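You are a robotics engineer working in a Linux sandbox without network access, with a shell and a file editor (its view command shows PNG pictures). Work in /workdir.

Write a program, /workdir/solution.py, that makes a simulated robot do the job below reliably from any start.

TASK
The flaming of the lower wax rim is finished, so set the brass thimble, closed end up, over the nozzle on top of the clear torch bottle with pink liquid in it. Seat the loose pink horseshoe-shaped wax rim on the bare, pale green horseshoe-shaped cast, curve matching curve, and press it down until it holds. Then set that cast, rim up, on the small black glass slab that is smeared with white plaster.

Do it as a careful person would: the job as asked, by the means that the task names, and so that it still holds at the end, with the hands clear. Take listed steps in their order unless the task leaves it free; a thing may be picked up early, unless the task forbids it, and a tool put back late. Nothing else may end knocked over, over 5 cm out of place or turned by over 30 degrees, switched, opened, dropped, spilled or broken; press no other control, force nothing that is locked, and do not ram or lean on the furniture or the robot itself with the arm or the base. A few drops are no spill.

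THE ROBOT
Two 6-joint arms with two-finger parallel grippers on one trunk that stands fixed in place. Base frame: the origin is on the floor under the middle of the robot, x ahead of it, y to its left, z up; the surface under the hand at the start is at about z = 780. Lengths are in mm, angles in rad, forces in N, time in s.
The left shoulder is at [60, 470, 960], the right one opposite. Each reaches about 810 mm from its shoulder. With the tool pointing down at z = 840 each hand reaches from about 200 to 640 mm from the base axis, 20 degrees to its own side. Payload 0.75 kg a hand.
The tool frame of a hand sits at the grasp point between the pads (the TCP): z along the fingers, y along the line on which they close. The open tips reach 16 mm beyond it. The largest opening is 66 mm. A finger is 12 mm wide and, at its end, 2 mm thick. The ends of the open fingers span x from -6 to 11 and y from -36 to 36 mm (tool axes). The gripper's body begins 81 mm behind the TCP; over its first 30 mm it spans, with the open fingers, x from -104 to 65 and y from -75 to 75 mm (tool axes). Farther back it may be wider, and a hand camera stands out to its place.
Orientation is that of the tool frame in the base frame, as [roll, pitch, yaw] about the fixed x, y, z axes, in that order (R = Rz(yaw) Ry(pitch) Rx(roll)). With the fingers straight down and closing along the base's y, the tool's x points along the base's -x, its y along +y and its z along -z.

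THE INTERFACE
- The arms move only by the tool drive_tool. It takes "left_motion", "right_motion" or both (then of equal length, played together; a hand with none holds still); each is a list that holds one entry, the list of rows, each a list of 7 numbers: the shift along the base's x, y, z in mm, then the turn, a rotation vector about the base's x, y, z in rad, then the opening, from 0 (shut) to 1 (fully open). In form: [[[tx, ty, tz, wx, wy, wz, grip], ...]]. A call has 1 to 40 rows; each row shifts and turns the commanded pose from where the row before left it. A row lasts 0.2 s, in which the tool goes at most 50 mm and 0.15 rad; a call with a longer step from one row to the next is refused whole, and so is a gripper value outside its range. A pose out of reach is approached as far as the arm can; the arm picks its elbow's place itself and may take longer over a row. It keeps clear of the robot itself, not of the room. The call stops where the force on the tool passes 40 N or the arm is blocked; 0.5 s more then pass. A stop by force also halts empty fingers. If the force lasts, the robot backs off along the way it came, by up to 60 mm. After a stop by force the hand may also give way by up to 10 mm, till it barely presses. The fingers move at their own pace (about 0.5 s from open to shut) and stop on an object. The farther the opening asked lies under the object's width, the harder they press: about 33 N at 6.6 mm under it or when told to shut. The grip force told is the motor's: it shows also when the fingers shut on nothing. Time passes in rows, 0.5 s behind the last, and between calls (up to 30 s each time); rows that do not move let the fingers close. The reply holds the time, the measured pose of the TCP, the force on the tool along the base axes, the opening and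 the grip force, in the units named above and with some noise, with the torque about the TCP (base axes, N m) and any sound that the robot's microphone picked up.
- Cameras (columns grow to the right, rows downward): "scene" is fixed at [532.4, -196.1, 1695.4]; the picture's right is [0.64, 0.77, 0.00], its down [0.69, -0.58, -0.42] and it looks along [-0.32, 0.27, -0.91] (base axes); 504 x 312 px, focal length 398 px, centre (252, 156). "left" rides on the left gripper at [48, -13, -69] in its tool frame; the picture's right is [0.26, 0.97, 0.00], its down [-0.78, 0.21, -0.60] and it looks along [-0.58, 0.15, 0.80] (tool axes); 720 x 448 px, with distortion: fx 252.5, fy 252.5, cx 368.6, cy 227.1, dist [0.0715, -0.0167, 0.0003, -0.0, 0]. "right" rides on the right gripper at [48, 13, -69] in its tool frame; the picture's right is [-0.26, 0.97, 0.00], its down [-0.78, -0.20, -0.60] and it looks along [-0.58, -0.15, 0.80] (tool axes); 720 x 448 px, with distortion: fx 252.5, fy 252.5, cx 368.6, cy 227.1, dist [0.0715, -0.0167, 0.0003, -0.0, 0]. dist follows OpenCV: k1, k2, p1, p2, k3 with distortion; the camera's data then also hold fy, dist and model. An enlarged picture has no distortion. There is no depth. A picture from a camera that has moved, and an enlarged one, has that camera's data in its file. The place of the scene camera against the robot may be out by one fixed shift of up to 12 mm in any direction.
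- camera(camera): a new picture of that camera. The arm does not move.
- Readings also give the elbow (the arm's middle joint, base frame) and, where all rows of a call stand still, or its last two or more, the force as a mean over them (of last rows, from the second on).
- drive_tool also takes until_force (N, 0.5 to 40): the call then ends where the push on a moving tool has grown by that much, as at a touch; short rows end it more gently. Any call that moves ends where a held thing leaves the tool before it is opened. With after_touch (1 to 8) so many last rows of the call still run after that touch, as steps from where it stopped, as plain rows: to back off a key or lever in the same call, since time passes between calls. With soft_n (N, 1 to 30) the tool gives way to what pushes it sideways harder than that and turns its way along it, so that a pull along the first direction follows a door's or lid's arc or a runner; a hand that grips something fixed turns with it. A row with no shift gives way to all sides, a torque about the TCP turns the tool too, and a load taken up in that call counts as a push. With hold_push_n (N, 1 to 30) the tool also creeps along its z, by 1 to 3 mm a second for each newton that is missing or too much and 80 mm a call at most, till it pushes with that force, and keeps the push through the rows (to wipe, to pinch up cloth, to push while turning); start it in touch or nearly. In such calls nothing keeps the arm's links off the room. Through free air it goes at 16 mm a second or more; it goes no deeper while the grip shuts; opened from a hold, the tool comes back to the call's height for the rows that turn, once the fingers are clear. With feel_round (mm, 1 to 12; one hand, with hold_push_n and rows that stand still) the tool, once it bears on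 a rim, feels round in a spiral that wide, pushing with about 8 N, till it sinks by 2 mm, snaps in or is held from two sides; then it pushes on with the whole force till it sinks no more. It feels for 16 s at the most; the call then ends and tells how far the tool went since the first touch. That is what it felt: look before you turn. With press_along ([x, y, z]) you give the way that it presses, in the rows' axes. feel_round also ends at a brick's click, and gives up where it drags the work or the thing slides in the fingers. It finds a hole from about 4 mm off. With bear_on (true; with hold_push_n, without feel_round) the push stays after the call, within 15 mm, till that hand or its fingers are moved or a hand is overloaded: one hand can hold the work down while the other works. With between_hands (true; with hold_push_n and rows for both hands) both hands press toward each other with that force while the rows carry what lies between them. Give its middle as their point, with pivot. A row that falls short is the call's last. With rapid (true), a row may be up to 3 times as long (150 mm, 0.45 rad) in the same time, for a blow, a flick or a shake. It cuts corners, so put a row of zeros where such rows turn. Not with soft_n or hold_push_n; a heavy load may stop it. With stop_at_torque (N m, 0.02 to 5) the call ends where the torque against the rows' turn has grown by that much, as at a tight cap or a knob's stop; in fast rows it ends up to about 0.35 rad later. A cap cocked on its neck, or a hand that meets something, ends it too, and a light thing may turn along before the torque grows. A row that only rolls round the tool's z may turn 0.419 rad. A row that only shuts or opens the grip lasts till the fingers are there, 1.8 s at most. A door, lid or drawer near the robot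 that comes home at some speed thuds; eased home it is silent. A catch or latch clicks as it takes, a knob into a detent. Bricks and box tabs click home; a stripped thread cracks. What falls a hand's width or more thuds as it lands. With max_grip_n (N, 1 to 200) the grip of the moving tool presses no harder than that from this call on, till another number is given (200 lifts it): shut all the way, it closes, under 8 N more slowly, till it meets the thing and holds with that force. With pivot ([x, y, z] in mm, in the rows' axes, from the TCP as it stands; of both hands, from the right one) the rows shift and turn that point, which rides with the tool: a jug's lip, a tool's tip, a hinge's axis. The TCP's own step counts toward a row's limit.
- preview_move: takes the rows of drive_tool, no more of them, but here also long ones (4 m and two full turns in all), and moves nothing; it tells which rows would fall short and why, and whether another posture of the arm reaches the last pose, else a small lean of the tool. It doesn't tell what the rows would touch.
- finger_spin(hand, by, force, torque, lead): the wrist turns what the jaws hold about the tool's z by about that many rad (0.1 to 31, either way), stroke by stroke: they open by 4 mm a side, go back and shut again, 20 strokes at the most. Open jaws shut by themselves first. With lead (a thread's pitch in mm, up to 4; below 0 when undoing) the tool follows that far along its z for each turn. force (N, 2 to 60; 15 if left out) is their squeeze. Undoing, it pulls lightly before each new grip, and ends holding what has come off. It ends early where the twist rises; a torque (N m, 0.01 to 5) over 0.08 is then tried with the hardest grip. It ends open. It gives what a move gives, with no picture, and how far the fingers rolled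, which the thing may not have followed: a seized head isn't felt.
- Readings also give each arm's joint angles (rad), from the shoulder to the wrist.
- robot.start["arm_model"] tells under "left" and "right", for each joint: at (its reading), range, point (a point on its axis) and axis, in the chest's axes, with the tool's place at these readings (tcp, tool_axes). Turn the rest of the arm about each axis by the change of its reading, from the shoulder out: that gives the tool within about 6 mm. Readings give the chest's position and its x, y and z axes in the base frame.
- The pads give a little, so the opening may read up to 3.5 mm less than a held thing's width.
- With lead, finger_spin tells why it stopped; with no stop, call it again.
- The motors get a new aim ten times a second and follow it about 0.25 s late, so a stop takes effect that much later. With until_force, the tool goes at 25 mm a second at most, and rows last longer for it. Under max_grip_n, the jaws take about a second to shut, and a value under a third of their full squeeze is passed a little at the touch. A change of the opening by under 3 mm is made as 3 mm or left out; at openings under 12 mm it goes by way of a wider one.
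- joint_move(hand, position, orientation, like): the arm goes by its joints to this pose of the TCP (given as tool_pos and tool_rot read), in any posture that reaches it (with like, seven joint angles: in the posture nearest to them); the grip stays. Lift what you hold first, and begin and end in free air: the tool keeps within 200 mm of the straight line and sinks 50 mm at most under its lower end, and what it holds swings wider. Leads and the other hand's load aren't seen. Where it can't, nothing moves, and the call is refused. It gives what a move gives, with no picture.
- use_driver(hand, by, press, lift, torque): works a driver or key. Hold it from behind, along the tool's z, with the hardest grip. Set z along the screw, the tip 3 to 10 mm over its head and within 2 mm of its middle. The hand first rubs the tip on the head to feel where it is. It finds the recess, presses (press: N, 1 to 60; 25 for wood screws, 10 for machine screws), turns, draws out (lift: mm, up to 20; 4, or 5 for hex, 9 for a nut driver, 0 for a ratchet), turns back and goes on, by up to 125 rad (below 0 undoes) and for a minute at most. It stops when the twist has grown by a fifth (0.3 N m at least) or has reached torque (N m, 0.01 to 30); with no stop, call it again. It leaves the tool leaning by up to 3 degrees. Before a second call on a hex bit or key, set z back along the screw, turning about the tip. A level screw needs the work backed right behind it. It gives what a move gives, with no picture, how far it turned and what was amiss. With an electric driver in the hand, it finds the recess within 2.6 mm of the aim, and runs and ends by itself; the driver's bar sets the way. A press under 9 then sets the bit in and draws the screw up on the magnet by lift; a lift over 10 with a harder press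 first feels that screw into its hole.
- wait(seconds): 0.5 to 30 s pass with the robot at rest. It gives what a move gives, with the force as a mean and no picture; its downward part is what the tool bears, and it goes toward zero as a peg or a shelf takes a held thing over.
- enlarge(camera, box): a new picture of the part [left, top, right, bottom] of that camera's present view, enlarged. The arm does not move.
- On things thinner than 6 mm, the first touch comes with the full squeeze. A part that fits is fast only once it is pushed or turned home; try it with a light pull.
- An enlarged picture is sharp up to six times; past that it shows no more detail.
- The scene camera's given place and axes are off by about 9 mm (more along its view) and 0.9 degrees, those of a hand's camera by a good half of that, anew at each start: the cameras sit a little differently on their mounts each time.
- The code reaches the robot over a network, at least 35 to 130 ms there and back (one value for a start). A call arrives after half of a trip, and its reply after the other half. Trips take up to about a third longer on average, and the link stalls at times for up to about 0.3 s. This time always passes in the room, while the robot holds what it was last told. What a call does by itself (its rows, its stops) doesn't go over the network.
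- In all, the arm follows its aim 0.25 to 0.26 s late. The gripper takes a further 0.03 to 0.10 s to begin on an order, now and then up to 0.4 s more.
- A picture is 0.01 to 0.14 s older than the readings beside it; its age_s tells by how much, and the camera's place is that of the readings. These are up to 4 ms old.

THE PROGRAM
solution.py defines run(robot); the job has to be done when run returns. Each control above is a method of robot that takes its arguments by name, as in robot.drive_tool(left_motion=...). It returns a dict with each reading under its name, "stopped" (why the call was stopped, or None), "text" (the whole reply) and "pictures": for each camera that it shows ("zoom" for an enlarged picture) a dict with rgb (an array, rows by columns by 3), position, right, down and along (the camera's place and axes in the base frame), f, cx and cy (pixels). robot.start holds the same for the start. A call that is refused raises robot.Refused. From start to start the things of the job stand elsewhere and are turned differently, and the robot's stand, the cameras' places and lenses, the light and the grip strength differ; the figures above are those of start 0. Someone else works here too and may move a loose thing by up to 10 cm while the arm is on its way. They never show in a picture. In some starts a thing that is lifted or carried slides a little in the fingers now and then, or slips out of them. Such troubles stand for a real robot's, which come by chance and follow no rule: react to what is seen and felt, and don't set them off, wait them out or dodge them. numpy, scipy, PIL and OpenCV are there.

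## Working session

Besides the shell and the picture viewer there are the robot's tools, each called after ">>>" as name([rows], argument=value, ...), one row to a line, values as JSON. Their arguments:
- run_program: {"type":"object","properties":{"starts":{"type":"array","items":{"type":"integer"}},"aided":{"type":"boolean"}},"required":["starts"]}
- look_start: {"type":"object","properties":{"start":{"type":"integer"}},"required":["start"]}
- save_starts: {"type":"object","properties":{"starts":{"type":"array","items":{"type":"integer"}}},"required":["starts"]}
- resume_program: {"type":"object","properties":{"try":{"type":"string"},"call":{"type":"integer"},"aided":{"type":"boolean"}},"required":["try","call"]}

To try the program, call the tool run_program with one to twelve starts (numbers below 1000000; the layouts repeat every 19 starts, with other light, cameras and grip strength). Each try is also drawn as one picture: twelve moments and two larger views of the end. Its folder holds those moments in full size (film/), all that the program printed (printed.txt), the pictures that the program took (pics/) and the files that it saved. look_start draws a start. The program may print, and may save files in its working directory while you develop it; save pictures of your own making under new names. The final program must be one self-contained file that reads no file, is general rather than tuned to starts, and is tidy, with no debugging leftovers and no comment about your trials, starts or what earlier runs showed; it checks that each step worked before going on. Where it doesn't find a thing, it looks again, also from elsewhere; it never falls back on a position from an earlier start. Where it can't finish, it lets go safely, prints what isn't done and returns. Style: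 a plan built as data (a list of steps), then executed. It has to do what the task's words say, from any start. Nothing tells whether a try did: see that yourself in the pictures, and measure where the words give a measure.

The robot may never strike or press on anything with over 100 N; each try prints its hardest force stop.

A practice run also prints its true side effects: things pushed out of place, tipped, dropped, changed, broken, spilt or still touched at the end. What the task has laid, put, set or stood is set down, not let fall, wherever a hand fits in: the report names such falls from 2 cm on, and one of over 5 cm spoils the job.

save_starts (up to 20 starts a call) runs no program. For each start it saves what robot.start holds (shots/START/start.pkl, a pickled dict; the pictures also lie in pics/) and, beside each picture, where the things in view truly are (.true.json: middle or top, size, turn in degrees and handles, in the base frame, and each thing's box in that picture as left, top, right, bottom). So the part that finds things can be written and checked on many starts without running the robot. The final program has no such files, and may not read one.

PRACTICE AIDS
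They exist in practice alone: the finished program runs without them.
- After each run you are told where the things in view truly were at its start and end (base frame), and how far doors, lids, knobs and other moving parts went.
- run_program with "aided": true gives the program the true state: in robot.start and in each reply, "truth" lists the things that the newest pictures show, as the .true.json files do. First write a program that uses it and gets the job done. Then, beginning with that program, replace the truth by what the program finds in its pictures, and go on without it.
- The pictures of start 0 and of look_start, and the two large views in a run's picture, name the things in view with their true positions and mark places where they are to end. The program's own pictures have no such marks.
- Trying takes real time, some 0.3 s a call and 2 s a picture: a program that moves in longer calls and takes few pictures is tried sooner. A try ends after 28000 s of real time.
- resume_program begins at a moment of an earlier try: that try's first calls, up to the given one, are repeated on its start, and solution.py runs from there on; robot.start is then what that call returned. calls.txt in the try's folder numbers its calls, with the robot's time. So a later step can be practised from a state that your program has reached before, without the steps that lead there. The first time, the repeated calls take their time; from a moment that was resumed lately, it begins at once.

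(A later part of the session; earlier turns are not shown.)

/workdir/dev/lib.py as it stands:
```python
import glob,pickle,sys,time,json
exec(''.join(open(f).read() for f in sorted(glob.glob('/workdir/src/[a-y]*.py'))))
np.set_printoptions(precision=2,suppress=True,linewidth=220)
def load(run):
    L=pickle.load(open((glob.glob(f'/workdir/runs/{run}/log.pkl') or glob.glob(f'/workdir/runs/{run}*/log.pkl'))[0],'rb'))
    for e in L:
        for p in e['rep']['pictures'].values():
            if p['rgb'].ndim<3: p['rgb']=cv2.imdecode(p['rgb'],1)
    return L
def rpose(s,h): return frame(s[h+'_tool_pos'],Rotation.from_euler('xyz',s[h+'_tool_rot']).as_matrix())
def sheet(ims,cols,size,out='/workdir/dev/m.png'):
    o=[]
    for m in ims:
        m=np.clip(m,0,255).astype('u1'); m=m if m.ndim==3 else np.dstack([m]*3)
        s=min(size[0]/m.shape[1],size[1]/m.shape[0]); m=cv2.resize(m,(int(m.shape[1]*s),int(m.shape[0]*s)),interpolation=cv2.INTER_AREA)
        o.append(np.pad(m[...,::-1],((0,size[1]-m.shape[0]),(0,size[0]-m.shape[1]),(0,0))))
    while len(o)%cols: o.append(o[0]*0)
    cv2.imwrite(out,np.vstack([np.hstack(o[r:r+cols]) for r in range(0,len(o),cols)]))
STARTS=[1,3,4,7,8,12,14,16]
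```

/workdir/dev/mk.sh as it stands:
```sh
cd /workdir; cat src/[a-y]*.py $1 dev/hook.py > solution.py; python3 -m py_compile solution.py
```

```bash
cd /workdir; cat src/j_worker.py
```

```text
# ------------------------------------------------------------------ handling the things

# The holds at which the fingers may take a thing (a point and a heading each), their leans with the best first,
# their opening beforehand, the width and the force with which they then hold it, and a cost for how poor a hold that is.
Grip = namedtuple("Grip", "holds leans opening width force drawback", defaults=[0.0])

ALL_ROUND = np.radians(np.arange(0, 360, 15))
ANY_TURN = [upright(0, 0, 0, yaw) for yaw in ALL_ROUND[::3]]

# A thing goes onto a target, into one of the seats given in the target's frame. It is carried by one of the grips.
# The spare grips and seats serve to set it aside, out of a tight spot. It comes down through the heights in turn
# and may end so many mm beside its seat. If the two make a whole, it is pressed home. The remedies are steps that
# right it if it has tumbled.
Step = namedtuple("Step", "words thing target grips spare_grips seats heights tolerance whole remedies spare_seats",
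                  defaults=[[], ANY_TURN, (20,), 20.0, None, [], ANY_TURN])

PINCH = np.array([1.0, 0.0, 11.0])
SIDESTEPS = [np.zeros(3)] + [turn(UP * angle) @ [radius, 0, 0] for radius in (30, 60) for angle in ALL_ROUND[::3]]
WELL_INSIDE = 345.0
SPARE_SPOTS = [frame((WELL_INSIDE + x, y, 0)) for x in (0, 45) for y in range(-160, 161, 40)]
ELBOW_ROOM = 90.0
LOOKOUTS = [(330, 130, 1030), (450, 250, 1030), (270, 330, 1030)]
PRESS_FORCES = (5, 9, 13, 17, 21, 25)
OFFERS = 2
PATIENCE = 24


def backed(pose, length):
    return pose @ frame(UP * -length)


class Worker:
    """Carries out steps, by sight."""

    def __init__(self, robot, models):
        self.robot, self.ear, self.offers = robot, Ear(), 0
        self.parked, self.doubtful, self.done = set(), set(), set()
        self.hands = [Hand(robot, side, self.ear) for side in ("left", "right")]
        self.cameras = {hand: Camera(robot, hand.side, hand) for hand in self.hands}
        self.cameras[None] = Camera(robot, "scene")
        self.things = {name: Thing(name, model) for name, model in {**models, "bench": BENCH}.items()}
        self.things["bench"].assume(frame(UP * TABLE), play=FINGER_FIT)
        self.bench = Bench(list(self.things.values()))
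        self.first_shots = [camera.shot(robot.start["pictures"][camera.name]) for camera in self.cameras.values()]
        for shot in self.first_shots[:2]:
            self.bench.calibrate(shot)

    def look_round(self, names):
        for name in names:
            self.bench.search(self.first_shots, [self.things[name]], ())

    # ---- moving about

    def room(self, hand, ignored=(), width=None):
        return Room(hand, width or hand.width, [thing for thing in self.bench.things if thing not in ignored])

    def travel(self, hand, pose):
        others = [other for other in self.hands if other is not hand]
        self.parked.discard(hand)
        hand.follow(Room(hand, hand.width, self.bench.things, others).route(hand.joints_for(pose)))

    def rise(self, hand, level):
        height = level - hand.pose[2, 3]
        if height > 5:
            hand.follow(hand.swing(hand.joints, self.room(hand).lifted(hand.joints, height)))

    def park(self, hand):
        if hand not in self.parked:
            self.travel(hand, frame((230, 330 * hand.sign, 1050), pointing(-0.6 * hand.sign)))
            self.parked.add(hand)

    def go_alone(self, hand, pose):
        for other in self.hands:
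            if other is not hand:
                self.park(other)
        self.travel(hand, pose)

    def come_to_view(self, hand, pose, thing):
        """Goes to a pose, or so far beside it that the camera sees the thing well."""
        room, camera = self.room(hand), self.cameras[hand]
        steps = [step for step in SIDESTEPS if step[0] > -1 or pose[0, 3] + step[0] > WELL_INSIDE]
        costs = [(room.cost(frame(step) @ pose), step) for step in steps]
        views = [(self.bench.in_view(camera, frame(step) @ pose, thing), cost, step) for cost, step in costs if cost < math.inf]
        if not views:
            raise Trouble(f"the {hand.side} hand cannot get near the {thing.name}")
        most = max(seen for seen, _, _ in views) + 1.0
        seen, _, step = max(views, key=lambda view: min(view[0] / most, 0.85) - 0.05 * view[1] - 0.003 * np.linalg.norm(view[2]))
        LOG("view", thing.name, step, seen, most)
        self.go_alone(hand, frame(step) @ pose)

    # ---- looking

    def locate(self, things, hints=()):
        """Searches for any of the things: from where the hands are, then from higher up, then from elsewhere."""
        for level in (TABLE + 90, TABLE + 230):
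            for hand in self.hands:
                self.rise(hand, level)
            if self.bench.search([camera.wide() for camera in self.cameras.values()], things, hints):
                return True
        for x, y, z in LOOKOUTS:
            for hand in self.hands:
                self.go_alone(hand, frame((x, y * hand.sign, z), pointing(-0.5 * hand.sign, 0.55)))
                if self.bench.search([self.cameras[hand].wide(), self.cameras[None].wide()], things, hints):
                    return True
        return False

    def check_ends(self, thing):
        """Looks at one end of a cup from near by, to tell which way round it is."""
        cup, middle, views = thing.model.cup, apply(thing.pose, UP * thing.model.level), []
        for hand in self.hands:
            room = self.room(hand)
            for heading, lean in itertools.product(ALL_ROUND[::2], (0.1, 0.5)):
                pose = backed(frame(middle, pointing(heading, lean)), 90.0)
                facing = abs((thing.pose @ cup.frame)[:3, 2] @ unit(middle - (pose @ self.cameras[hand].mount.pose)[:3, 3]))
                views.append((room.cost(pose) - 12 * min(facing, 0.7), hand, pose))
        cost, hand, pose = min(views, key=lambda view: view[0])
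        if cost == math.inf:
            self.bench.forget(thing)
            raise Trouble(f"no hand can get near the {thing.name}")
        self.go_alone(hand, pose)
        shot = self.cameras[hand].close_up([thing], 20.0)
        if not self.bench.spot(shot, thing, least=self.bench.GOOD):
            self.bench.forget(thing)
            raise Trouble(f"the {thing.name} is not where it was")
        self.doubtful.clear()
        if wrong_way_round(shot.picture, relation(shot.chain, thing.chain())[0] @ cup.frame):
            pose = thing.pose @ upright(0, 0, 0, cup.turn)
            self.bench.forget(thing)
            self.things[cup.reverse].assume(pose, play=FALLEN)

    def find_both(self, step):
        """Finds whichever of a step's two things is missing; one may lie on the other, or have tumbled."""
        thing, target, seat = self.things[step.thing], self.things[step.target], step.seats[0]
        tumbled_forms = [self.things[remedy.thing] for remedy in step.remedies]
        for forms, other, link in (([thing, *tumbled_forms], target, seat), ([target], thing, inverse(seat))):
            if not any(form.place for form in forms):
                self.doubtful.update(form for form in forms if form.model.cup)
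                hints = [other.pose @ link] if other.place and not other.bearer else []
                if not self.locate(forms, [hint for hint in hints if hint[2, 3] > TABLE - 5]):
                    raise Trouble(f"the {forms[0].name} is nowhere to be seen", PATIENCE // 3)
            for form in forms:
                if form.place and form in self.doubtful:
                    self.check_ends(form)

    def look(self, hand, *things):
        """Fits anew those of the things that a hand's camera should see; gives those that it did see."""
        camera = self.cameras[hand]
        if hand.grip == 0 and not hand.holding():
            raise Trouble(f"the {hand.side} hand has lost its hold")
        if self.ear.last == "pop":
            raise Trouble("a joint has popped apart")
        things = [thing for thing in things if self.bench.in_view(camera, hand.pose, thing) > 60]
        shot = things and camera.close_up(things, 16.0)
        seen = [thing for thing in things if self.bench.spot(shot, thing)]
        for thing in things:
            if thing not in seen and thing.bearer is not hand:
                self.bench.forget(thing)
                raise Trouble(f"the {thing.name} is not where it was")
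        return seen

    def align(self, hand, goal, things, tolerance):
        """Glides to a goal that is worked out anew after each look at the things."""
        for _ in range(4):
            hand.glide(goal())
            self.look(hand, *things)
            miss = difference(inverse(hand.pose) @ goal())
            LOG("align", miss * [1, 1, 1, 57, 57, 57])
            if np.abs(miss * [1, 1, 0.6, 25, 25, 25]).max() < tolerance:
                return

    def seated(self, step):
        """Whether the thing is in one of its seats."""
        thing, target = self.things[step.thing], self.things[step.target]
        for seat in step.seats:
            miss = inverse(target.pose @ seat) @ thing.pose
            if (np.linalg.norm(miss[:2, 3]) < step.tolerance and abs(miss[2, 3]) < 3.5 and tilt_of(miss) < 0.11
                    and abs(yaw_of(miss)) < 0.2):
                return True
        return False

    def under(self, thing):
        """The things on which a thing lies."""
        return [other for other in self.bench.things if other.place and other is not thing
                and other.pose[2, 3] < thing.pose[2, 3] - 3 and np.linalg.norm((other.pose - thing.pose)[:2, 3]) < 50]

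    # ---- choosing

    def on_free_bench(self, step):
        """The step with its seats repeated all over the free part of the bench that both hands reach."""
        thing = self.things[step.thing]
        taken = np.vstack([apply(other.pose, other.bulk) for other in self.bench.things if other.place and other is not thing])
        free = np.array([np.linalg.norm((taken - spot[:3, 3])[:, :2], axis=1).min(initial=ELBOW_ROOM)
                         * (np.linalg.norm((thing.pose - spot)[:2, 3]) > 30) for spot in SPARE_SPOTS])
        spots = [spot for spot, space in zip(SPARE_SPOTS, free) if space >= 0.9 * free.max()]
        return step._replace(seats=[spot @ seat for spot in spots for seat in step.seats])

    def set_aside(self, step):
        """Sets a step's thing down on the bench, by any of its grips."""
        aside = Step("set aside", step.thing, "bench", step.grips + step.spare_grips, seats=step.spare_seats)
        self.carry_out(self.on_free_bench(aside))

    def best_seat(self, room, step, grasp, bound=math.inf):
        """The cost of the easiest seat for a thing held in a grasp, and that seat."""
        best = (bound, None)
        for seat in step.seats:
            cost = room.cost(self.things[step.target].pose @ seat @ grasp, best[0], step.heights[0])
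            best = (cost, seat) if cost < best[0] else best
        return best

    def best_grasp(self, step):
        """The hand, the grip and the tool's pose in the thing's frame that suit both ends of a step best."""
        thing, target, best = self.things[step.thing], self.things[step.target], (math.inf, None, None, None)
        for grip in step.grips:
            for hand in self.hands:
                fetch = self.room(hand, [thing, *self.under(thing)], grip.opening)
                deliver = self.room(hand, [thing, target], grip.opening)
                for lean in grip.leans:
                    grasps = [frame(point, pointing(heading, lean)) @ frame(-PINCH) for point, heading in grip.holds]
                    drawback = grip.drawback + 2 * (lean - grip.leans[0]) ** 2
                    costs = [fetch.cost(thing.pose @ grasp, best[0] - drawback, 40.0) + drawback for grasp in grasps]
                    for k in np.argsort(costs)[:2]:
                        if costs[k] < best[0]:
                            cost, seat = self.best_seat(deliver, step, grasps[k], best[0] - costs[k])
                            best = best if seat is None else (costs[k] + cost, hand, grip, grasps[k])
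        LOG("grasp", best[0], best[1] and (best[1].side, best[2].opening, (thing.pose @ best[3])[:3, 2] * 57))
        return best[1:]

    # ---- skills

    def take(self, hand, thing, grip, grasp):
        hand.open(grip.opening)
        self.align(hand, lambda: backed(thing.pose @ grasp, 32.0), [thing], 3.0)
        self.align(hand, lambda: thing.pose @ grasp, [thing], 2.0)
        hand.shut(grip.width, grip.force)
        LOG("width", hand.width, hand.squeeze)
        play = difference(inverse(hand.pose) @ thing.pose @ grasp) * [1, 0, 1, 0, 1, 0]
        thing.assume(hand.pose @ small(play) @ inverse(grasp), hand, GRIPPED)
        self.offers = 0
        if not hand.holding():
            raise Trouble(f"the fingers missed the {thing.name}")

    def set_down(self, hand, step, seat):
        thing, target = self.things[step.thing], self.things[step.target]

        def goal(height):
            return raised(target.pose @ seat @ inverse(thing.place.pose), height)

        self.come_to_view(hand, goal(step.heights[0] + 12), target)
        self.look(hand, thing, target)
        for height in step.heights:
            self.align(hand, lambda: goal(height), [thing, target], 1.5)
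        self.offers += 1
        hand.lower(goal(0))
        self.look(hand, thing, target)
        LOG("rel", difference(inverse(target.pose @ seat) @ thing.pose) * [1, 1, 1, 57, 57, 57])
        if step.target != "bench" and not self.seated(step):
            hand.glide(raised(hand.pose, step.heights[0]))
            raise Trouble(f"the {thing.name} did not come to rest on the {target.name}")

    def fasten(self, hand, step):
        """Presses the held thing home, then tries the joint with a light pull."""
        thing, target = self.things[step.thing], self.things[step.target]
        hand.press(thing.pose[:3, 3], PRESS_FORCES)
        self.look(hand, thing, target)
        LOG("rel", difference(inverse(target.pose @ step.seats[0]) @ thing.pose) * [1, 1, 1, 57, 57, 57])
        down, lying, floor = hand.pose, target.pose, target.pose[2, 3]
        target.assume(lying, thing, JOINED)
        try:
            hand.glide(raised(down, 16.0))
            shot = self.cameras[hand].close_up([thing, target], 16.0)
            self.bench.spot(shot, thing)
            holds = hand.holding() and self.bench.spot(shot, target, may_have_moved=False)
            if holds:
                hand.lower(down)
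                lying = target.pose
        finally:
            target.assume(upright(*lying[:2, 3], floor, yaw_of(lying)))
        if not holds:
            self.ear.last = None if hand.holding() else self.ear.last
            raise Trouble(f"the {thing.name} does not hold on the {target.name}")

    def let_go(self, hand, step):
        """Opens the hand, draws it back and looks whether the thing stays in its seat."""
        thing, target = self.things[step.thing], self.things[step.target]
        thing.assume(thing.pose, target, SET_DOWN)
        hand.open()
        hand.glide(backed(hand.pose, 55.0))
        seen = self.look(hand, target, thing)
        LOG("rel", difference(inverse(target.pose) @ thing.pose) * [1, 1, 1, 57, 57, 57])
        if step.target != "bench" and not (thing in seen and self.seated(step)):
            raise Trouble(f"the {thing.name} is not well seated on the {target.name}")

    def fetch(self, step):
        """Takes the thing in the grasp that suits the step, unless it turns out to be in its seat already."""
        thing = self.things[step.thing]
        hand, grip, grasp = self.best_grasp(step)
        if hand is None and step.spare_grips:
            self.set_aside(step)
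            hand, grip, grasp = self.best_grasp(step)
        if hand is None:
            raise Trouble(f"no hand can take the {thing.name} to the {step.target}")
        self.come_to_view(hand, backed(thing.pose @ grasp, 70.0), thing)
        if thing in self.look(hand, thing, *self.under(thing)) and self.seated(step) and not step.whole:
            return
        self.take(hand, thing, grip, grasp)
        if not self.seated(step):
            hand.glide(raised(hand.pose, 25.0))
            self.look(hand, thing)

    def deliver(self, hand, step):
        """Brings the held thing to the easiest seat, or sets it aside if the grasp will not do."""
        thing, target = self.things[step.thing], self.things[step.target]
        _, seat = self.best_seat(self.room(hand, [target]), step, inverse(thing.place.pose))
        if step.spare_grips and (seat is None or self.offers >= OFFERS):
            self.set_aside(step)
            raise Trouble(f"the {thing.name} has to be taken anew")
        if seat is None:
            raise Trouble(f"the {hand.side} hand cannot set the {thing.name} down")
        self.set_down(hand, step, seat)

    def carry_out(self, step):
        """Does what is left to do of a step."""
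        thing, target = self.things[step.thing], self.things[step.target]
        self.find_both(step)
        for remedy in step.remedies:
            if self.things[remedy.thing].place:
                self.carry_out(self.on_free_bench(remedy))
                self.bench.forget(self.things[remedy.thing])
                raise Trouble(f"the {thing.name} had tumbled")
        if thing.bearer not in self.hands:
            self.fetch(step)
        if thing.bearer in self.hands:
            hand = thing.bearer
            if not self.seated(step):
                self.deliver(hand, step)
            if step.whole:
                self.fasten(hand, step)
            self.let_go(hand, step)
        if step.whole:
            self.things[step.whole].assume(target.pose)
            self.bench.forget(target)

    # ---- seeing the job through

    def notice_losses(self):
        """Opens a hand that has lost its hold and lifts it clear."""
        for hand in self.hands:
            if hand.grip == 0 and not hand.holding():
                self.bench.forget(hand)
                hand.open()
                self.rise(hand, hand.pose[2, 3] + 45)

    def come_apart(self, step):
        """Whether a whole has popped apart or is to be seen no more; if so, its parts count singly again."""
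        thing, target, whole = (self.things[name] for name in (step.thing, step.target, step.whole))
        if self.ear.last != "pop" and (whole.place or self.locate([whole])):
            return False
        thing.play = target.play = FALLEN
        if whole.bearer in self.hands:
            thing.assume(whole.pose @ step.seats[0], whole.bearer, GRIPPED)
        self.bench.forget(whole)
        thing.hints = target.hints = whole.hints
        self.ear.last = None
        return True

    def advance(self, steps):
        """Does, in their order, the steps that are not done or have come undone, and draws the hands clear."""
        self.notice_losses()
        for number, step in enumerate(steps):
            if step.whole and step.words in self.done and self.come_apart(step):
                self.done -= {later.words for later in steps[number:]}
        if self.ear.last == "pop":
            self.ear.last = None
        for step in steps:
            if step.words not in self.done:
                self.carry_out(step)
                self.done.add(step.words)
        for hand in self.hands:
            self.park(hand)

    def review(self, steps):
        """Strikes off again each step whose thing the scene camera does not show where it was set."""
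        for step in steps:
            thing = self.things[step.thing]
            if not (step.whole or self.bench.spot(self.cameras[None].close_up([thing], 20.0), thing) and self.seated(step)):
                self.bench.forget(thing)
                self.done.remove(step.words)

    def wind_up(self, steps):
        """Sets down what a hand still holds and draws the hands clear."""
        self.notice_losses()
        for step in [each for step in steps for each in (step, *step.remedies)]:
            if self.things[step.thing].bearer in self.hands:
                self.set_aside(step)
        for hand in self.hands:
            self.park(hand)

    def persist(self, action, steps):
        """Repeats an action that runs into trouble; tells whether it came off in the end."""
        patience = PATIENCE
        while patience > 0:
            try:
                action(steps)
                return True
            except (Trouble, self.robot.Refused) as trouble:
                LOG("TROUBLE", trouble)
                print(trouble)
                patience -= trouble.weight if isinstance(trouble, Trouble) else 1
        return False
```

```bash
cd /workdir; bash dev/mk.sh dev/drop.py; tail -n 3 solution.py; cat dev/sum.py dev/show.sh dev/from.sh
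```

```text
    rb = Rec(robot)
    try: plain_run(rb)
    finally: rb.save()
import sys,glob,pickle,re,numpy as np
for d in sorted(glob.glob(f'/workdir/runs/{sys.argv[1]}*'),key=lambda d:(d.split('_')[0],int(d.split('start')[1]))):
    t=open(d+'/dev.txt').read().splitlines(); out=[]
    for l in t:
        l=re.sub(' +',' ',l)
        if re.search('TROUBLE|STOP|TEXT',l): out.append(l.replace('TROUBLE','T:').replace("TEXT ['heard: snap']",'SNAP')[:110])
        m=re.search(r'accept (v\d+) (.*) (left|right|scene) merit (\S+).* sur (\S+)',l)
        if m and float(m[5])>5: out.append(f'{l.split()[0]}{m[1]} {m[2]} sur {float(m[5]):.0f}')
        if m and float(m[4])<.68: out.append(f'{l.split()[0]}{m[1]} {m[2]} merit {m[4]}')
        m=re.search(r'^\[(\d+)\] reject (v\d+) (.*) (left|right|scene) merit (\S+)',l)
        if m and int(m[1])>5 : out.append(f'[{m[1]}]{m[2]} rej {m[3]} {m[4]} {m[5]}')
        m=re.search(r'press (\d+)',l)
        if m and int(m[1])>5: out.append('press'+m[1])
        m=re.search(r'touch ([69])',l)
        if m: out.append(l.split()[0]+'touch'+m[1])
        m=re.search(r'route (\w+) \S+ (-\S+)',l)
        if m: out.append(l.split()[0]+'route'+m[2])
        if 'grasp inf' in l: out.append('relay')
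    print(d.split('/')[-1],'; '.join(out).replace('  ',' '))
grep -v "^\[0\]" /workdir/runs/$1/dev.txt | grep -v "follow\|\] grip" | sed 's/ con [0-9.]* ag [0-9.]*//; s/  */ /g' | cut -c1-${2:-200}
# from.sh RUN pattern nth count
bash /workdir/dev/show.sh $1 ${5:-190} | awk -v p="$2" -v n=$3 -v c=$4 '$0~p{k++} k>=n && m++<c' | sed 's/accept //; s/ merit / m/; s/ len / l/; s/\. / /g; s/\.0\([],]\)/\1/g'
```

>>> run_program(starts=[0,3,22,29,4,9], aided=true)

```text
start 0: the program ran to its end; ended at 117 s after 73 calls; force stops 0; side effects: none; picture: runs/027_start0/film.png
truly, at the start (base frame, mm): tall snuffing thimble middle [325.0, -228.0, 797.0], turned -35.0 degrees; torch head middle [473.0, -75.0, 916.0], turned 21.0 degrees; lower jaw cast middle [295.0, 145.0, 791.0], turned -15.0 degrees; mixing slab middle [476.0, 79.0, 782.0], turned 144.0 degrees; lower wax rim middle [344.0, 20.0, 790.0], turned -90.0 degrees; alcohol torch middle [473.0, -75.0, 843.0], turned 21.0 degrees; plaster lump middle [434.0, 79.0, 789.0], turned 147.0 degrees; hot rim plate middle [570.0, -134.0, 789.0], turned -87.0 degrees
truly, at the end (base frame, mm): tall snuffing thimble middle [472.0, -75.0, 926.0], turned -162.0 degrees; torch head middle [473.0, -75.0, 916.0], turned 21.0 degrees; lower jaw cast middle [295.0, 145.0, 791.0], turned -15.0 degrees; mixing slab middle [476.0, 79.0, 782.0], turned 144.0 degrees; plaster lump middle [434.0, 79.0, 789.0], turned 147.0 degrees; lower wax rim middle [344.0, 20.0, 790.0], turned -90.0 degrees; sponge middle [555.0, -350.0, 796.0]; alcohol torch middle [473.0, -75.0, 843.0], turned 21.0 degrees
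truly, parts that move: curing box door turns from 0 (shut) to 115 (open) degrees: 0 at the start, 0 to 0 on the way, 0 at the end; start button slides from 0 (shut) to 3 (open) mm: -0 at the start, -0 to -0 on the way, -0 at the end; tooth box lid turns from 0 (shut) to 170 (open) degrees: -0 at the start, -0 to -0 on the way, -0 at the end; tooth box lid turns from 0 (shut) to 170 (open) degrees: -0 at the start, -0 to -0 on the way, -0 at the end; tooth box lid turns from 0 (shut) to 170 (open) degrees: -0 at the start, -0 to -0 on the way, -0 at the end
the thimble is not where it was
injected

start 3: the program ran to its end; ended at 107 s after 76 calls; force stops 0; side effects: none; picture: runs/027_start3/film.png
truly, at the start (base frame, mm): tall snuffing thimble middle [314.0, -157.0, 797.0], turned -54.0 degrees; torch head middle [441.0, -11.0, 916.0], turned 86.0 degrees; lower jaw cast middle [347.0, 173.0, 791.0], turned -15.0 degrees; mixing slab middle [490.0, 117.0, 782.0], turned -38.0 degrees; lower wax rim middle [344.0, 20.0, 790.0], turned -90.0 degrees; alcohol torch middle [441.0, -11.0, 843.0], turned 86.0 degrees; plaster lump middle [532.0, 115.0, 789.0], turned -35.0 degrees; hot rim plate middle [570.0, -134.0, 789.0], turned -87.0 degrees
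truly, at the end (base frame, mm): tall snuffing thimble middle [437.0, -10.0, 926.0], turned 140.0 degrees; torch head middle [441.0, -11.0, 916.0], turned 86.0 degrees; lower jaw cast middle [347.0, 173.0, 791.0], turned -15.0 degrees; mixing slab middle [490.0, 117.0, 782.0], turned -38.0 degrees; sponge middle [555.0, -350.0, 796.0]; lower wax rim middle [344.0, 20.0, 790.0], turned -90.0 degrees; alcohol torch middle [441.0, -11.0, 843.0], turned 86.0 degrees
truly, parts that move: curing box door turns from 0 (shut) to 115 (open) degrees: 0 at the start, 0 to 0 on the way, 0 at the end; kitchen scale tare button slides from 0 (shut) to 2 (open) mm: -0 at the start, -0 to -0 on the way, -0 at the end; middle drawer slides from 0 (shut) to 320 (open) mm: 0 at the start, 0 to 0 on the way, 0 at the end; start button slides from 0 (shut) to 3 (open) mm: -0 at the start, -0 to -0 on the way, -0 at the end; tooth box lid turns from 0 (shut) to 170 (open) degrees: -0 at the start, -0 to -0 on the way, -0 at the end; dial turns from 0 (shut) to 355 (open) degrees: 0 at the start, 0 to 0 on the way, 0 at the end; tooth box lid turns from 0 (shut) to 170 (open) degrees: -0 at the start, -0 to -0 on the way, -0 at the end; tooth box lid turns from 0 (shut) to 170 (open) degrees: -0 at the start, -0 to -0 on the way, -0 at the end
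injected
the thimble had tumbled

start 22: the program ran to its end; ended at 153 s after 110 calls; force stops 0; side effects: none; picture: runs/027_start22/film.png
truly, at the start (base frame, mm): tall snuffing thimble middle [314.0, -157.0, 797.0], turned -54.0 degrees; torch head middle [441.0, -11.0, 916.0], turned 86.0 degrees; lower jaw cast middle [347.0, 173.0, 791.0], turned -15.0 degrees; mixing slab middle [490.0, 117.0, 782.0], turned -38.0 degrees; alcohol torch middle [441.0, -11.0, 843.0], turned 86.0 degrees; lower wax rim middle [344.0, 20.0, 790.0], turned -90.0 degrees; plaster lump middle [532.0, 115.0, 789.0], turned -35.0 degrees; hot rim plate middle [570.0, -134.0, 789.0], turned -87.0 degrees
truly, at the end (base frame, mm): tall snuffing thimble middle [441.0, -11.0, 926.0], turned -139.0 degrees; torch head middle [441.0, -11.0, 916.0], turned 86.0 degrees; lower jaw cast middle [347.0, 173.0, 791.0], turned -15.0 degrees; mixing slab middle [490.0, 117.0, 782.0], turned -38.0 degrees; sponge middle [555.0, -350.0, 796.0]; lower wax rim middle [344.0, 20.0, 790.0], turned -90.0 degrees; alcohol torch middle [441.0, -11.0, 843.0], turned 86.0 degrees
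truly, parts that move: curing box door turns from 0 (shut) to 115 (open) degrees: 0 at the start, 0 to 0 on the way, 0 at the end; tooth box lid turns from 0 (shut) to 170 (open) degrees: -0 at the start, -0 to -0 on the way, -0 at the end; start button slides from 0 (shut) to 3 (open) mm: -0 at the start, -0 to -0 on the way, -0 at the end; middle drawer slides from 0 (shut) to 320 (open) mm: 0 at the start, 0 to 0 on the way, 0 at the end; tooth box lid turns from 0 (shut) to 170 (open) degrees: -0 at the start, -0 to -0 on the way, -0 at the end; tooth box lid turns from 0 (shut) to 170 (open) degrees: -0 at the start, -0 to -0 on the way, -0 at the end; tooth box lid turns from 0 (shut) to 170 (open) degrees: -0 at the start, -0 to -0 on the way, -0 at the end; tooth box lid turns from 0 (shut) to 170 (open) degrees: -0 at the start, -0 to -0 on the way, -0 at the end
the thimble is not where it was
injected
the thimble had tumbled

start 29: the program ran to its end; ended at 43 s after 26 calls; force stops 0; side effects: torch snuffer tipped; torch snuffer was dropped, not set down; picture: runs/027_start29/film.png
truly, at the start (base frame, mm): tall snuffing thimble middle [372.0, -84.0, 797.0], turned 132.0 degrees; torch head middle [401.0, -193.0, 916.0], turned 62.0 degrees; lower jaw cast middle [318.0, 251.0, 791.0], turned -13.0 degrees; mixing slab middle [469.0, 158.0, 782.0], turned 137.0 degrees; lower wax rim middle [344.0, 20.0, 790.0], turned -90.0 degrees; alcohol torch middle [401.0, -193.0, 843.0], turned 62.0 degrees; plaster lump middle [427.0, 163.0, 789.0], turned 140.0 degrees; hot rim plate middle [570.0, -134.0, 789.0], turned -87.0 degrees
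truly, at the end (base frame, mm): tall snuffing thimble middle [363.0, -149.0, 795.0], turned 173.0 degrees; torch head middle [401.0, -193.0, 916.0], turned 62.0 degrees; lower jaw cast middle [318.0, 251.0, 791.0], turned -13.0 degrees; mixing slab middle [469.0, 158.0, 782.0], turned 137.0 degrees; alcohol torch middle [401.0, -193.0, 843.0], turned 62.0 degrees; plaster lump middle [427.0, 163.0, 789.0], turned 140.0 degrees; lower wax rim middle [344.0, 20.0, 790.0], turned -90.0 degrees; sponge middle [555.0, -350.0, 796.0]
truly, parts that move: tooth box lid turns from 0 (shut) to 170 (open) degrees: -0 at the start, -0 to -0 on the way, -0 at the end; curing box door turns from 0 (shut) to 115 (open) degrees: 0 at the start, 0 to 0 on the way, 0 at the end; tooth box lid turns from 0 (shut) to 170 (open) degrees: -0 at the start, -0 to -0 on the way, -0 at the end; tooth box lid turns from 0 (shut) to 170 (open) degrees: -0 at the start, -0 to -0 on the way, -0 at the end; dial turns from 0 (shut) to 355 (open) degrees: 0 at the start, 0 to 0 on the way, 0 at the end
injected
no hand can take the toppled thimble to the bench
no hand can take the toppled thimble to the bench
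no hand can take the toppled thimble to the bench
no hand can take the toppled thimble to the bench
no hand can take the toppled thimble to the bench
no hand can take the toppled thimble to the bench
no hand can take the toppled thimble to the bench
no hand can take the toppled thimble to the bench
no hand can take the toppled thimble to the bench
no hand can take the toppled thimble to the bench
no hand can take the toppled thimble to the bench
no hand can take the toppled thimble to the bench
no hand can take the toppled thimble to the bench
no hand can take the toppled thimble to the bench
no hand can take the toppled thimble to the bench
no hand can take the toppled thimble to the bench
no hand can take the toppled thimble to the bench
no hand can take the toppled thimble to the bench
no hand can take the toppled thimble to the bench
no hand can take the toppled thimble to the bench
no hand can take the toppled thimble to the bench
no hand can take the toppled thimble to the bench
no hand can take the toppled thimble to the bench
Not done: set the thimble over the torch's nozzle

start 4: the program ran to its end; ended at 126 s after 81 calls; force stops 0; side effects: none; picture: runs/027_start4/film.png
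truly, at the start (base frame, mm): tall snuffing thimble middle [381.0, -140.0, 797.0], turned 137.0 degrees; torch head middle [442.0, -58.0, 916.0], turned 113.0 degrees; lower jaw cast middle [359.0, 186.0, 791.0], turned -112.0 degrees; mixing slab middle [509.0, 83.0, 782.0], turned 101.0 degrees; alcohol torch middle [442.0, -58.0, 843.0], turned 113.0 degrees; lower wax rim middle [344.0, 20.0, 790.0], turned -90.0 degrees; plaster lump middle [478.0, 112.0, 789.0], turned 104.0 degrees; hot rim plate middle [570.0, -134.0, 789.0], turned -87.0 degrees
truly, at the end (base frame, mm): tall snuffing thimble middle [441.0, -57.0, 926.0], turned -149.0 degrees; torch head middle [442.0, -58.0, 916.0], turned 114.0 degrees; lower jaw cast middle [359.0, 186.0, 791.0], turned -112.0 degrees; mixing slab middle [509.0, 83.0, 782.0], turned 101.0 degrees; alcohol torch middle [442.0, -58.0, 843.0], turned 114.0 degrees; sponge middle [555.0, -350.0, 796.0]; lower wax rim middle [344.0, 20.0, 790.0], turned -90.0 degrees; plaster lump middle [478.0, 112.0, 789.0], turned 104.0 degrees
truly, parts that move: curing box door turns from 0 (shut) to 115 (open) degrees: 0 at the start, 0 to 0 on the way, 0 at the end; start button slides from 0 (shut) to 3 (open) mm: -0 at the start, -0 to -0 on the way, -0 at the end; tooth box lid turns from 0 (shut) to 170 (open) degrees: -0 at the start, -0 to -0 on the way, -0 at the end; middle drawer slides from 0 (shut) to 320 (open) mm: 0 at the start, 0 to 0 on the way, 0 at the end; tooth box lid turns from 0 (shut) to 170 (open) degrees: -0 at the start, -0 to -0 on the way, -0 at the end; tooth box lid turns from 0 (shut) to 170 (open) degrees: -0 at the start, -0 to -0 on the way, -0 at the end; tooth box lid turns from 0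 (shut) to 170 (open) degrees: -0 at the start, -0 to -0 on the way, -0 at the end
injected
the thimble had tumbled

start 9: the program ran to its end; ended at 571 s after 482 calls; force stops 0; side effects: torch snuffer tipped; torch snuffer was dropped, not set down; picture: runs/027_start9/film.png
truly, at the start (base frame, mm): tall snuffing thimble middle [275.0, -106.0, 797.0], turned -94.0 degrees; torch head middle [426.0, -127.0, 916.0], turned -97.0 degrees; lower jaw cast middle [336.0, 253.0, 791.0], turned -27.0 degrees; mixing slab middle [482.0, 77.0, 782.0], turned 146.0 degrees; alcohol torch middle [426.0, -127.0, 843.0], turned -96.0 degrees; lower wax rim middle [344.0, 20.0, 790.0], turned -90.0 degrees; plaster lump middle [440.0, 75.0, 789.0], turned 149.0 degrees; hot rim plate middle [570.0, -134.0, 789.0], turned -87.0 degrees; sponge middle [555.0, -350.0, 796.0]
truly, at the end (base frame, mm): tall snuffing thimble middle [202.0, 17.0, 60.0], turned -9.0 degrees; torch head middle [426.0, -127.0, 916.0], turned -97.0 degrees; lower jaw cast middle [336.0, 253.0, 791.0], turned -27.0 degrees; mixing slab middle [482.0, 77.0, 782.0], turned 146.0 degrees; alcohol torch middle [426.0, -127.0, 843.0], turned -96.0 degrees; sponge middle [555.0, -350.0, 796.0]; lower wax rim middle [344.0, 20.0, 790.0], turned -90.0 degrees; plaster lump middle [440.0, 75.0, 789.0], turned 149.0 degrees
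truly, parts that move: curing box door turns from 0 (shut) to 115 (open) degrees: 0 at the start, 0 to 0 on the way, 0 at the end; pliers handle turns from 0 (shut) to -22 (open) degrees: 0 at the start, 0 to 0 on the way, 0 at the end; dial turns from 0 (shut) to 355 (open) degrees: 0 at the start, 0 to 0 on the way, 0 at the end; start button slides from 0 (shut) to 3 (open) mm: -0 at the start, -0 to -0 on the way, -0 at the end; tooth box lid turns from 0 (shut) to 170 (open) degrees: -0 at the start, -0 to -0 on the way, -0 at the end; tooth box lid turns from 0 (shut) to 170 (open) degrees: -0 at the start, -0 to -0 on the way, -0 at the end; tooth box lid turns from 0 (shut) to 170 (open) degrees: -0 at the start, -0 to -0 on the way, -0 at the end; tooth box lid turns from 0 (shut) to 170 (open) degrees: -0 at the start, -0 to -0 on the way, -0 at the end
injected
the thimble is not where it was
the toppled thimble is not where it was
the thimble is not where it was
the thimble is not where it was
the toppled thimble is not where it was
the thimble is not where it was
the upturned thimble is not where it was
the upturned thimble is not where it was
the upturned thimble is not where it was
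the upturned thimble is not where it was
the upturned thimble is not where it was
the upturned thimble is not where it was
the upturned thimble is not where it was
the thimble is not where it was
the upturned thimble is not where it was
the upturned thimble is not where it was
the thimble is not where it was
the upturned thimble is not where it was
the upturned thimble is not where it was
the upturned thimble is not where it was
the thimble is not where it was
the upturned thimble is not where it was
the upturned thimble is not where it was
Not done: set the thimble over the torch's nozzle
```

```bash
cd /workdir; bash dev/from.sh 027_start29 FAULT 1 25; echo; bash dev/from.sh 027_start9 FAULT 1 60; echo; grep -h ends runs/027*/dev.txt
```

```text
[16] TEXT FAULT 5 [377.7 -80.8 972.3]
[16] TROUBLE injected
[22] candidate toppled thimble scene 0.54 0.97 [ 370 -147.6]
[23] v018 toppled thimble scene m1.00 l152 sur 0.78 at [ 369.4 -148.2 794.5] yaw -96.7 tilt 0.0 TRUE [363, -149, 795] 173.0 90
[23] reject v019 toppled thimble left m0.00 l0
[23] v020 toppled thimble right m0.92 l175 sur 2.42 at [ 368.9 -148.5 794.5] yaw -96.7 tilt 0.0 TRUE [363, -149, 795] 173.0 90
[23] route right 0 17.00 100.00 42.00
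[25] v021 toppled thimble right m1.00 l159 sur 2.55 at [ 369.3 -147.7 794.5] yaw -96.6 tilt 0.0 TRUE [363, -149, 795] 173.0 90
[25] ends True 1.02
[25] grasp inf None
[25] grasp inf None
[25] TROUBLE no hand can take the toppled thimble to the bench
[25] grasp inf None
[25] grasp inf None
[25] TROUBLE no hand can take the toppled thimble to the bench
[25] grasp inf None
[25] grasp inf None
[25] TROUBLE no hand can take the toppled thimble to the bench
[25] grasp inf None
[25] grasp inf None
[25] TROUBLE no hand can take the toppled thimble to the bench
[25] grasp inf None
[25] grasp inf None
[25] TROUBLE no hand can take the toppled thimble to the bench
[25] grasp inf None

[16] TEXT FAULT 7 [284.9 -99.2 974.9]
[16] TROUBLE injected
[22] candidate thimble scene 0.27 0.82 [551.5 106.2]
[23] reject v020 thimble scene m0.56 l73
[23] candidate upturned thimble scene 0.25 0.80 [551.1 106.2]
[24] reject v021 upturned thimble scene m0.55 l86
[24] candidate upturned thimble scene 0.16 0.92 [ 426.3 -121 ]
[25] reject v022 upturned thimble scene m0.62 l162
[25] candidate thimble scene 0.16 0.91 [ 426.8 -121.5]
[26] v023 thimble scene m0.91 l192 sur 2.51 at [ 426.5 -121.1 926.2] yaw -10.4 tilt 15.3 TRUE [202, 17, 60] -9.0 90
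[26] reject v024 thimble left m0.00 l0
[26] reject v025 thimble right m0.00 l0
[26] route right 0 33.48 100.00 61.29
[28] reject v026 thimble right m0.67 l194
[28] TROUBLE the thimble is not where it was
[31] candidate upturned thimble scene 0.25 0.80 [551.1 105.8]
[32] reject v027 upturned thimble scene m0.50 l86
[32] candidate thimble scene 0.19 0.69 [551.5 105.7]
[33] reject v028 thimble scene m0.58 l74
[33] candidate thimble scene 0.18 0.90 [ 429.3 -120.2]
[34] reject v029 thimble scene m0.54 l164
[34] candidate upturned thimble scene 0.13 0.76 [ 429.3 -120.3]
[34] candidate toppled thimble scene 0.12 0.60 [550.9 38 ]
[34] candidate thimble right 0.09 0.62 [ 415.8 -126.9]
[34] candidate upturned thimble scene 0.07 0.50 [549.4 34 ]
[34] candidate upturned thimble left 0.07 0.55 [538.3 360 ]
[34] candidate thimble scene 0.05 0.43 [549.4 33.9]
[37] candidate thimble scene 0.29 0.85 [551 105.7]
[38] reject v030 thimble scene m0.61 l72
[38] candidate upturned thimble scene 0.29 0.85 [551.1 105.8]
[39] reject v031 upturned thimble scene m0.53 l87
[39] candidate thimble scene 0.20 0.95 [ 428.8 -120.2]
[40] reject v032 thimble scene m0.57 l164
[40] candidate upturned thimble scene 0.15 0.81 [ 428.8 -120.3]
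[41] reject v033 upturned thimble scene m0.27 l162
[41] candidate toppled thimble scene 0.11 0.59 [550.9 38 ]
[41] candidate thimble right 0.09 0.60 [ 416.4 -126.9]
[41] candidate upturned thimble scene 0.08 0.53 [549 34.4]
[41] candidate upturned thimble left 0.07 0.56 [538.3 360 ]
[41] candidate thimble scene 0.06 0.45 [549.4 34.4]
[41] route right 0 50.31 74.27 100.00
[42] route left 0 75.00 100.00 100.00
[45] candidate upturned thimble scene 0.28 0.84 [551.1 105.8]
[46] reject v034 upturned thimble scene m0.54 l86
[46] candidate thimble scene 0.22 0.74 [551 106.2]
[47] reject v035 thimble scene m0.59 l73
[47] candidate upturned thimble scene 0.16 0.95 [ 427.3 -121.2]
[48] reject v036 upturned thimble scene m0.37 l162
[48] candidate thimble scene 0.13 0.85 [ 427.2 -121.6]
[48] candidate toppled thimble scene 0.12 0.60 [550.3 37.5]
[48] candidate toppled thimble scene 0.10 0.72 [ 427.5 -123.2]
[48] candidate upturned thimble scene 0.08 0.52 [549 34.]
[48] candidate thimble left 0.06 0.36 [ 520.5 -350.8]
[48] candidate thimble scene 0.06 0.47 [549.4 33.9]
[48] route left 0 75.00 100.00 100.00
[49] route right 0 75.00 100.00 100.00
[52] candidate upturned thimble scene 0.26 0.82 [551.1 105.8]
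[53] reject v037 upturned thimble scene m0.55 l86
[53] candidate thimble scene 0.21 0.73 [551.5 105.7]
[54] reject v038 thimble scene m0.58 l72

[18] ends True 0.22
[41] ends True 0.23
[70] ends False 0.17
[17] ends False 0.35
[45] ends False 0.41
[80] ends True 0.33
[25] ends True 1.02
[25] ends False 0.34
[52] ends True 0.25
[27] ends True 0.31
[57] ends True 0.28
[196] ends False 1.39
[314] ends False 1.42
```

View /workdir/runs/027_start29/film.png

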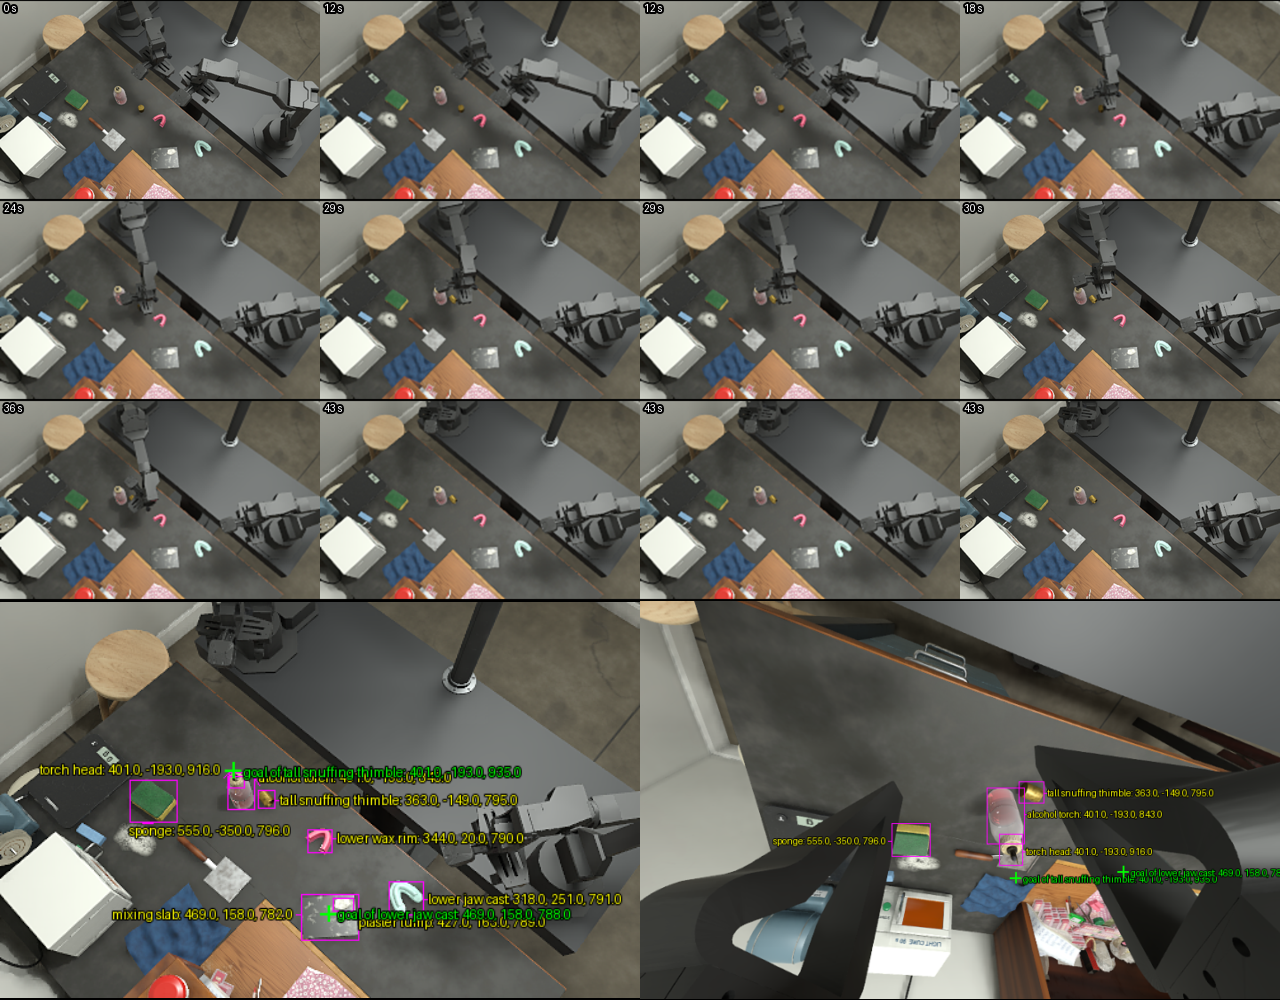

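```bash
cd /workdir; bash dev/show.sh 027_start3 200 | tail -n 32 | sed 's/accept //; s/ merit / m/; s/ len / l/; s/\. / /g'; cat dev/t_top.py
```

```text
[52] v035 upturned thimble right m0.99 l176 sur 1.83 at [ 354.7 -159.9 797 ] yaw 1.6 tilt 0.1 TRUE [364.0, -156.0, 797.0] 46.0 0
[52] ends True 0.25
[52] grasp 0.48 ('right', 66.0, array([ 16.1, -15.2, -52.5]))
[52] view thimble [0 0 0.] 189.24 214.79
[52] route right 0 19.55 64.91 44.72
[54] v036 thimble right m1.00 l183 sur 0.12 at [ 356.9 -159.6 797.2] yaw -2.1 tilt 0.5 TRUE [364.0, -156.0, 797.0] 46.0 0
[57] v037 thimble right m1.00 l184 sur 0.40 at [ 357.2 -159.8 796.9] yaw -2.7 tilt 0.5 TRUE [364.0, -156.0, 797.0] 46.0 0
[57] align [0.7 0.3 0.7 0.2 0 0.4]
[59] v038 thimble right m1.00 l157 sur 0.63 at [ 357.3 -159.7 797 ] yaw -3.7 tilt 0.2 TRUE [364.0, -156.0, 797.0] 46.0 0
[59] align [-0.1 -0.8 1.2 0.8 -0 0.8]
[60] width 28.30 26.10
[62] v039 thimble right m1.00 l84 sur 0.29 at [ 357.3 -160.3 820.5] yaw -3.4 tilt 0.9 rel [ 6.5 -0.1 23.3] miss [-0.3 0.2 0.3 0.8 0.7 -0.1] TRUE [364.0, -156.0, 820.0] 46.0 0
[62] view torch [0 0 0.] 766.92 873.48
[62] route right 977.43 0.11 12.84 19.03
[64] v040 thimble right m0.97 l101 sur 1.36 at [437.8 -16 972.4] yaw 89.1 tilt 0.8 rel [ 6.1 -0 23.5] miss [ 0.1 -0.1 0.2 0.2 -0.1 -0.3] TRUE [444.0, -13.0, 973.0] 139.0 0
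[64] v041 torch right m0.92 l707 sur 2.88 at [435.6 -15.6 842.8] yaw -0.6 tilt 0.0 TRUE [441.0, -11.0, 843.0] 86.0 0
[66] v042 thimble right m0.94 l102 sur 1.16 at [436 -15.5 964.6] yaw 89.4 tilt 1.0 rel [ 5.9 -0 23.7] miss [ 0.2 -0.3 0.1 -0.1 -0.6 -0.4] TRUE [441.0, -12.0, 965.0] 139.0 1
[66] v043 torch right m0.91 l716 sur 2.14 at [435.3 -15.7 842.8] yaw -0.2 tilt 0.0 TRUE [441.0, -11.0, 843.0] 86.0 0
[66] align [ 1.2 1 0.1 -0.2 1 -0.3]
[68] v044 thimble right m0.95 l106 sur 1.12 at [434.2 -15.7 946.1] yaw 89.8 tilt 0.8 rel [ 5.9 -0.1 23.7] miss [ 0.2 -0.4 0.1 -0.6 -0.7 -0.2] TRUE [439.0, -12.0, 946.0] 139.0 1
[68] v045 torch right m0.95 l599 sur 1.17 at [435.2 -15.7 842.8] yaw -0.2 tilt 0.0 TRUE [441.0, -11.0, 843.0] 86.0 0
[68] align [-0 -0.5 1 -0.4 0.7 0.2]
[69] touch 0 [-3 2.1 1.6] [2.1, 4.5, 6.8]
[70] touch 3 [-2.5 3.3 1 ] [4.0, 5.5, 9.5]
[71] v046 thimble right m1.00 l104 sur 1.02 at [432.4 -12.4 926.2] yaw 90.6 tilt 0.8 rel [ 5.8 -0.1 23.8] miss [ 0.3 -0.4 0.1 -0.7 -0.8 -0.2] TRUE [437.0, -9.0, 926.0] 140.0 1
[71] v047 torch right m0.96 l527 sur 2.27 at [435.2 -15.5 842.8] yaw -0.2 tilt 0.1 TRUE [441.0, -11.0, 843.0] 86.0 0
[71] rel [ 2.8 2.5 0.4 -0.6 -0.8 0.8]
[74] v048 torch right m0.95 l521 sur 1.38 at [435.1 -15.4 842.8] yaw -0.3 tilt 0.1 TRUE [441.0, -11.0, 843.0] 86.0 0
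[74] v049 thimble right m0.91 l187 sur 0.81 at [431.4 -14.7 926.9] yaw 89.8 tilt 1.1 rel [ -3.6 1.1 130.1] miss [-1.7 1.2 1.2 0 -0 -0.8] TRUE [437.0, -10.0, 926.0] 140.0 0
[74] rel [ -3.6 1.1 130.1 0.3 -1.1 89.6]
[74] route right 0 7.99 31.94 100.00
[76] v050 thimble scene m1.00 l188 sur 4.38 at [431.5 -14.4 926.7] yaw 90.0 tilt 3.2 rel [ -3.3 1.7 130 ] miss [-1 0.9 1.1 -1.4 -1.7 -0.5] TRUE [437.0, -10.0, 926.0] 140.0 0
from lib import *
import lib
lib.LOG=lambda *a:None
class Fake:
    def __init__(s,start): s.start=start
    def enlarge(s,camera,box):
        p=s.start['pictures'][camera]; return {'pictures':{'zoom':p}}
i=int(sys.argv[1]); w=Worker(Fake(pickle.load(open(f'/workdir/shots/{i}/start.pkl','rb'))),{**MODELS,**LATER_MODELS}); w.look_round(MODELS)
print({n:t.pose[:2,3].round() for n,t in w.things.items() if t.place})
for n in MODELS: w.things[n].place=None if n!="slab" else w.things[n].place
w.things["slab"].assume(upright(480,300,TABLE)); t=w.things['toppled thimble']; rem=plan()[0].remedies[1]
for x,y in [(270,-50),(345,-300),(345,120),(390,-40),(440,0),(492,8),(450,-260)]:
    s='';t0=time.time()
    for yaw in range(0,360,30):
        t.assume(upright(x,y,TABLE,math.radians(yaw)))
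        h,g,gr=w.best_grasp(w.on_free_bench(rem))
        if h: s+=f' {h.side[0]}{"+" if g.leans[0]>0 else "-"}'
        else: s+=' ..' if w.best_grasp(w.on_free_bench(Step('',rem.thing,'bench',rem.grips+rem.spare_grips)))[0] else ' XX'
    print(x,y,s,round(time.time()-t0,1))
```

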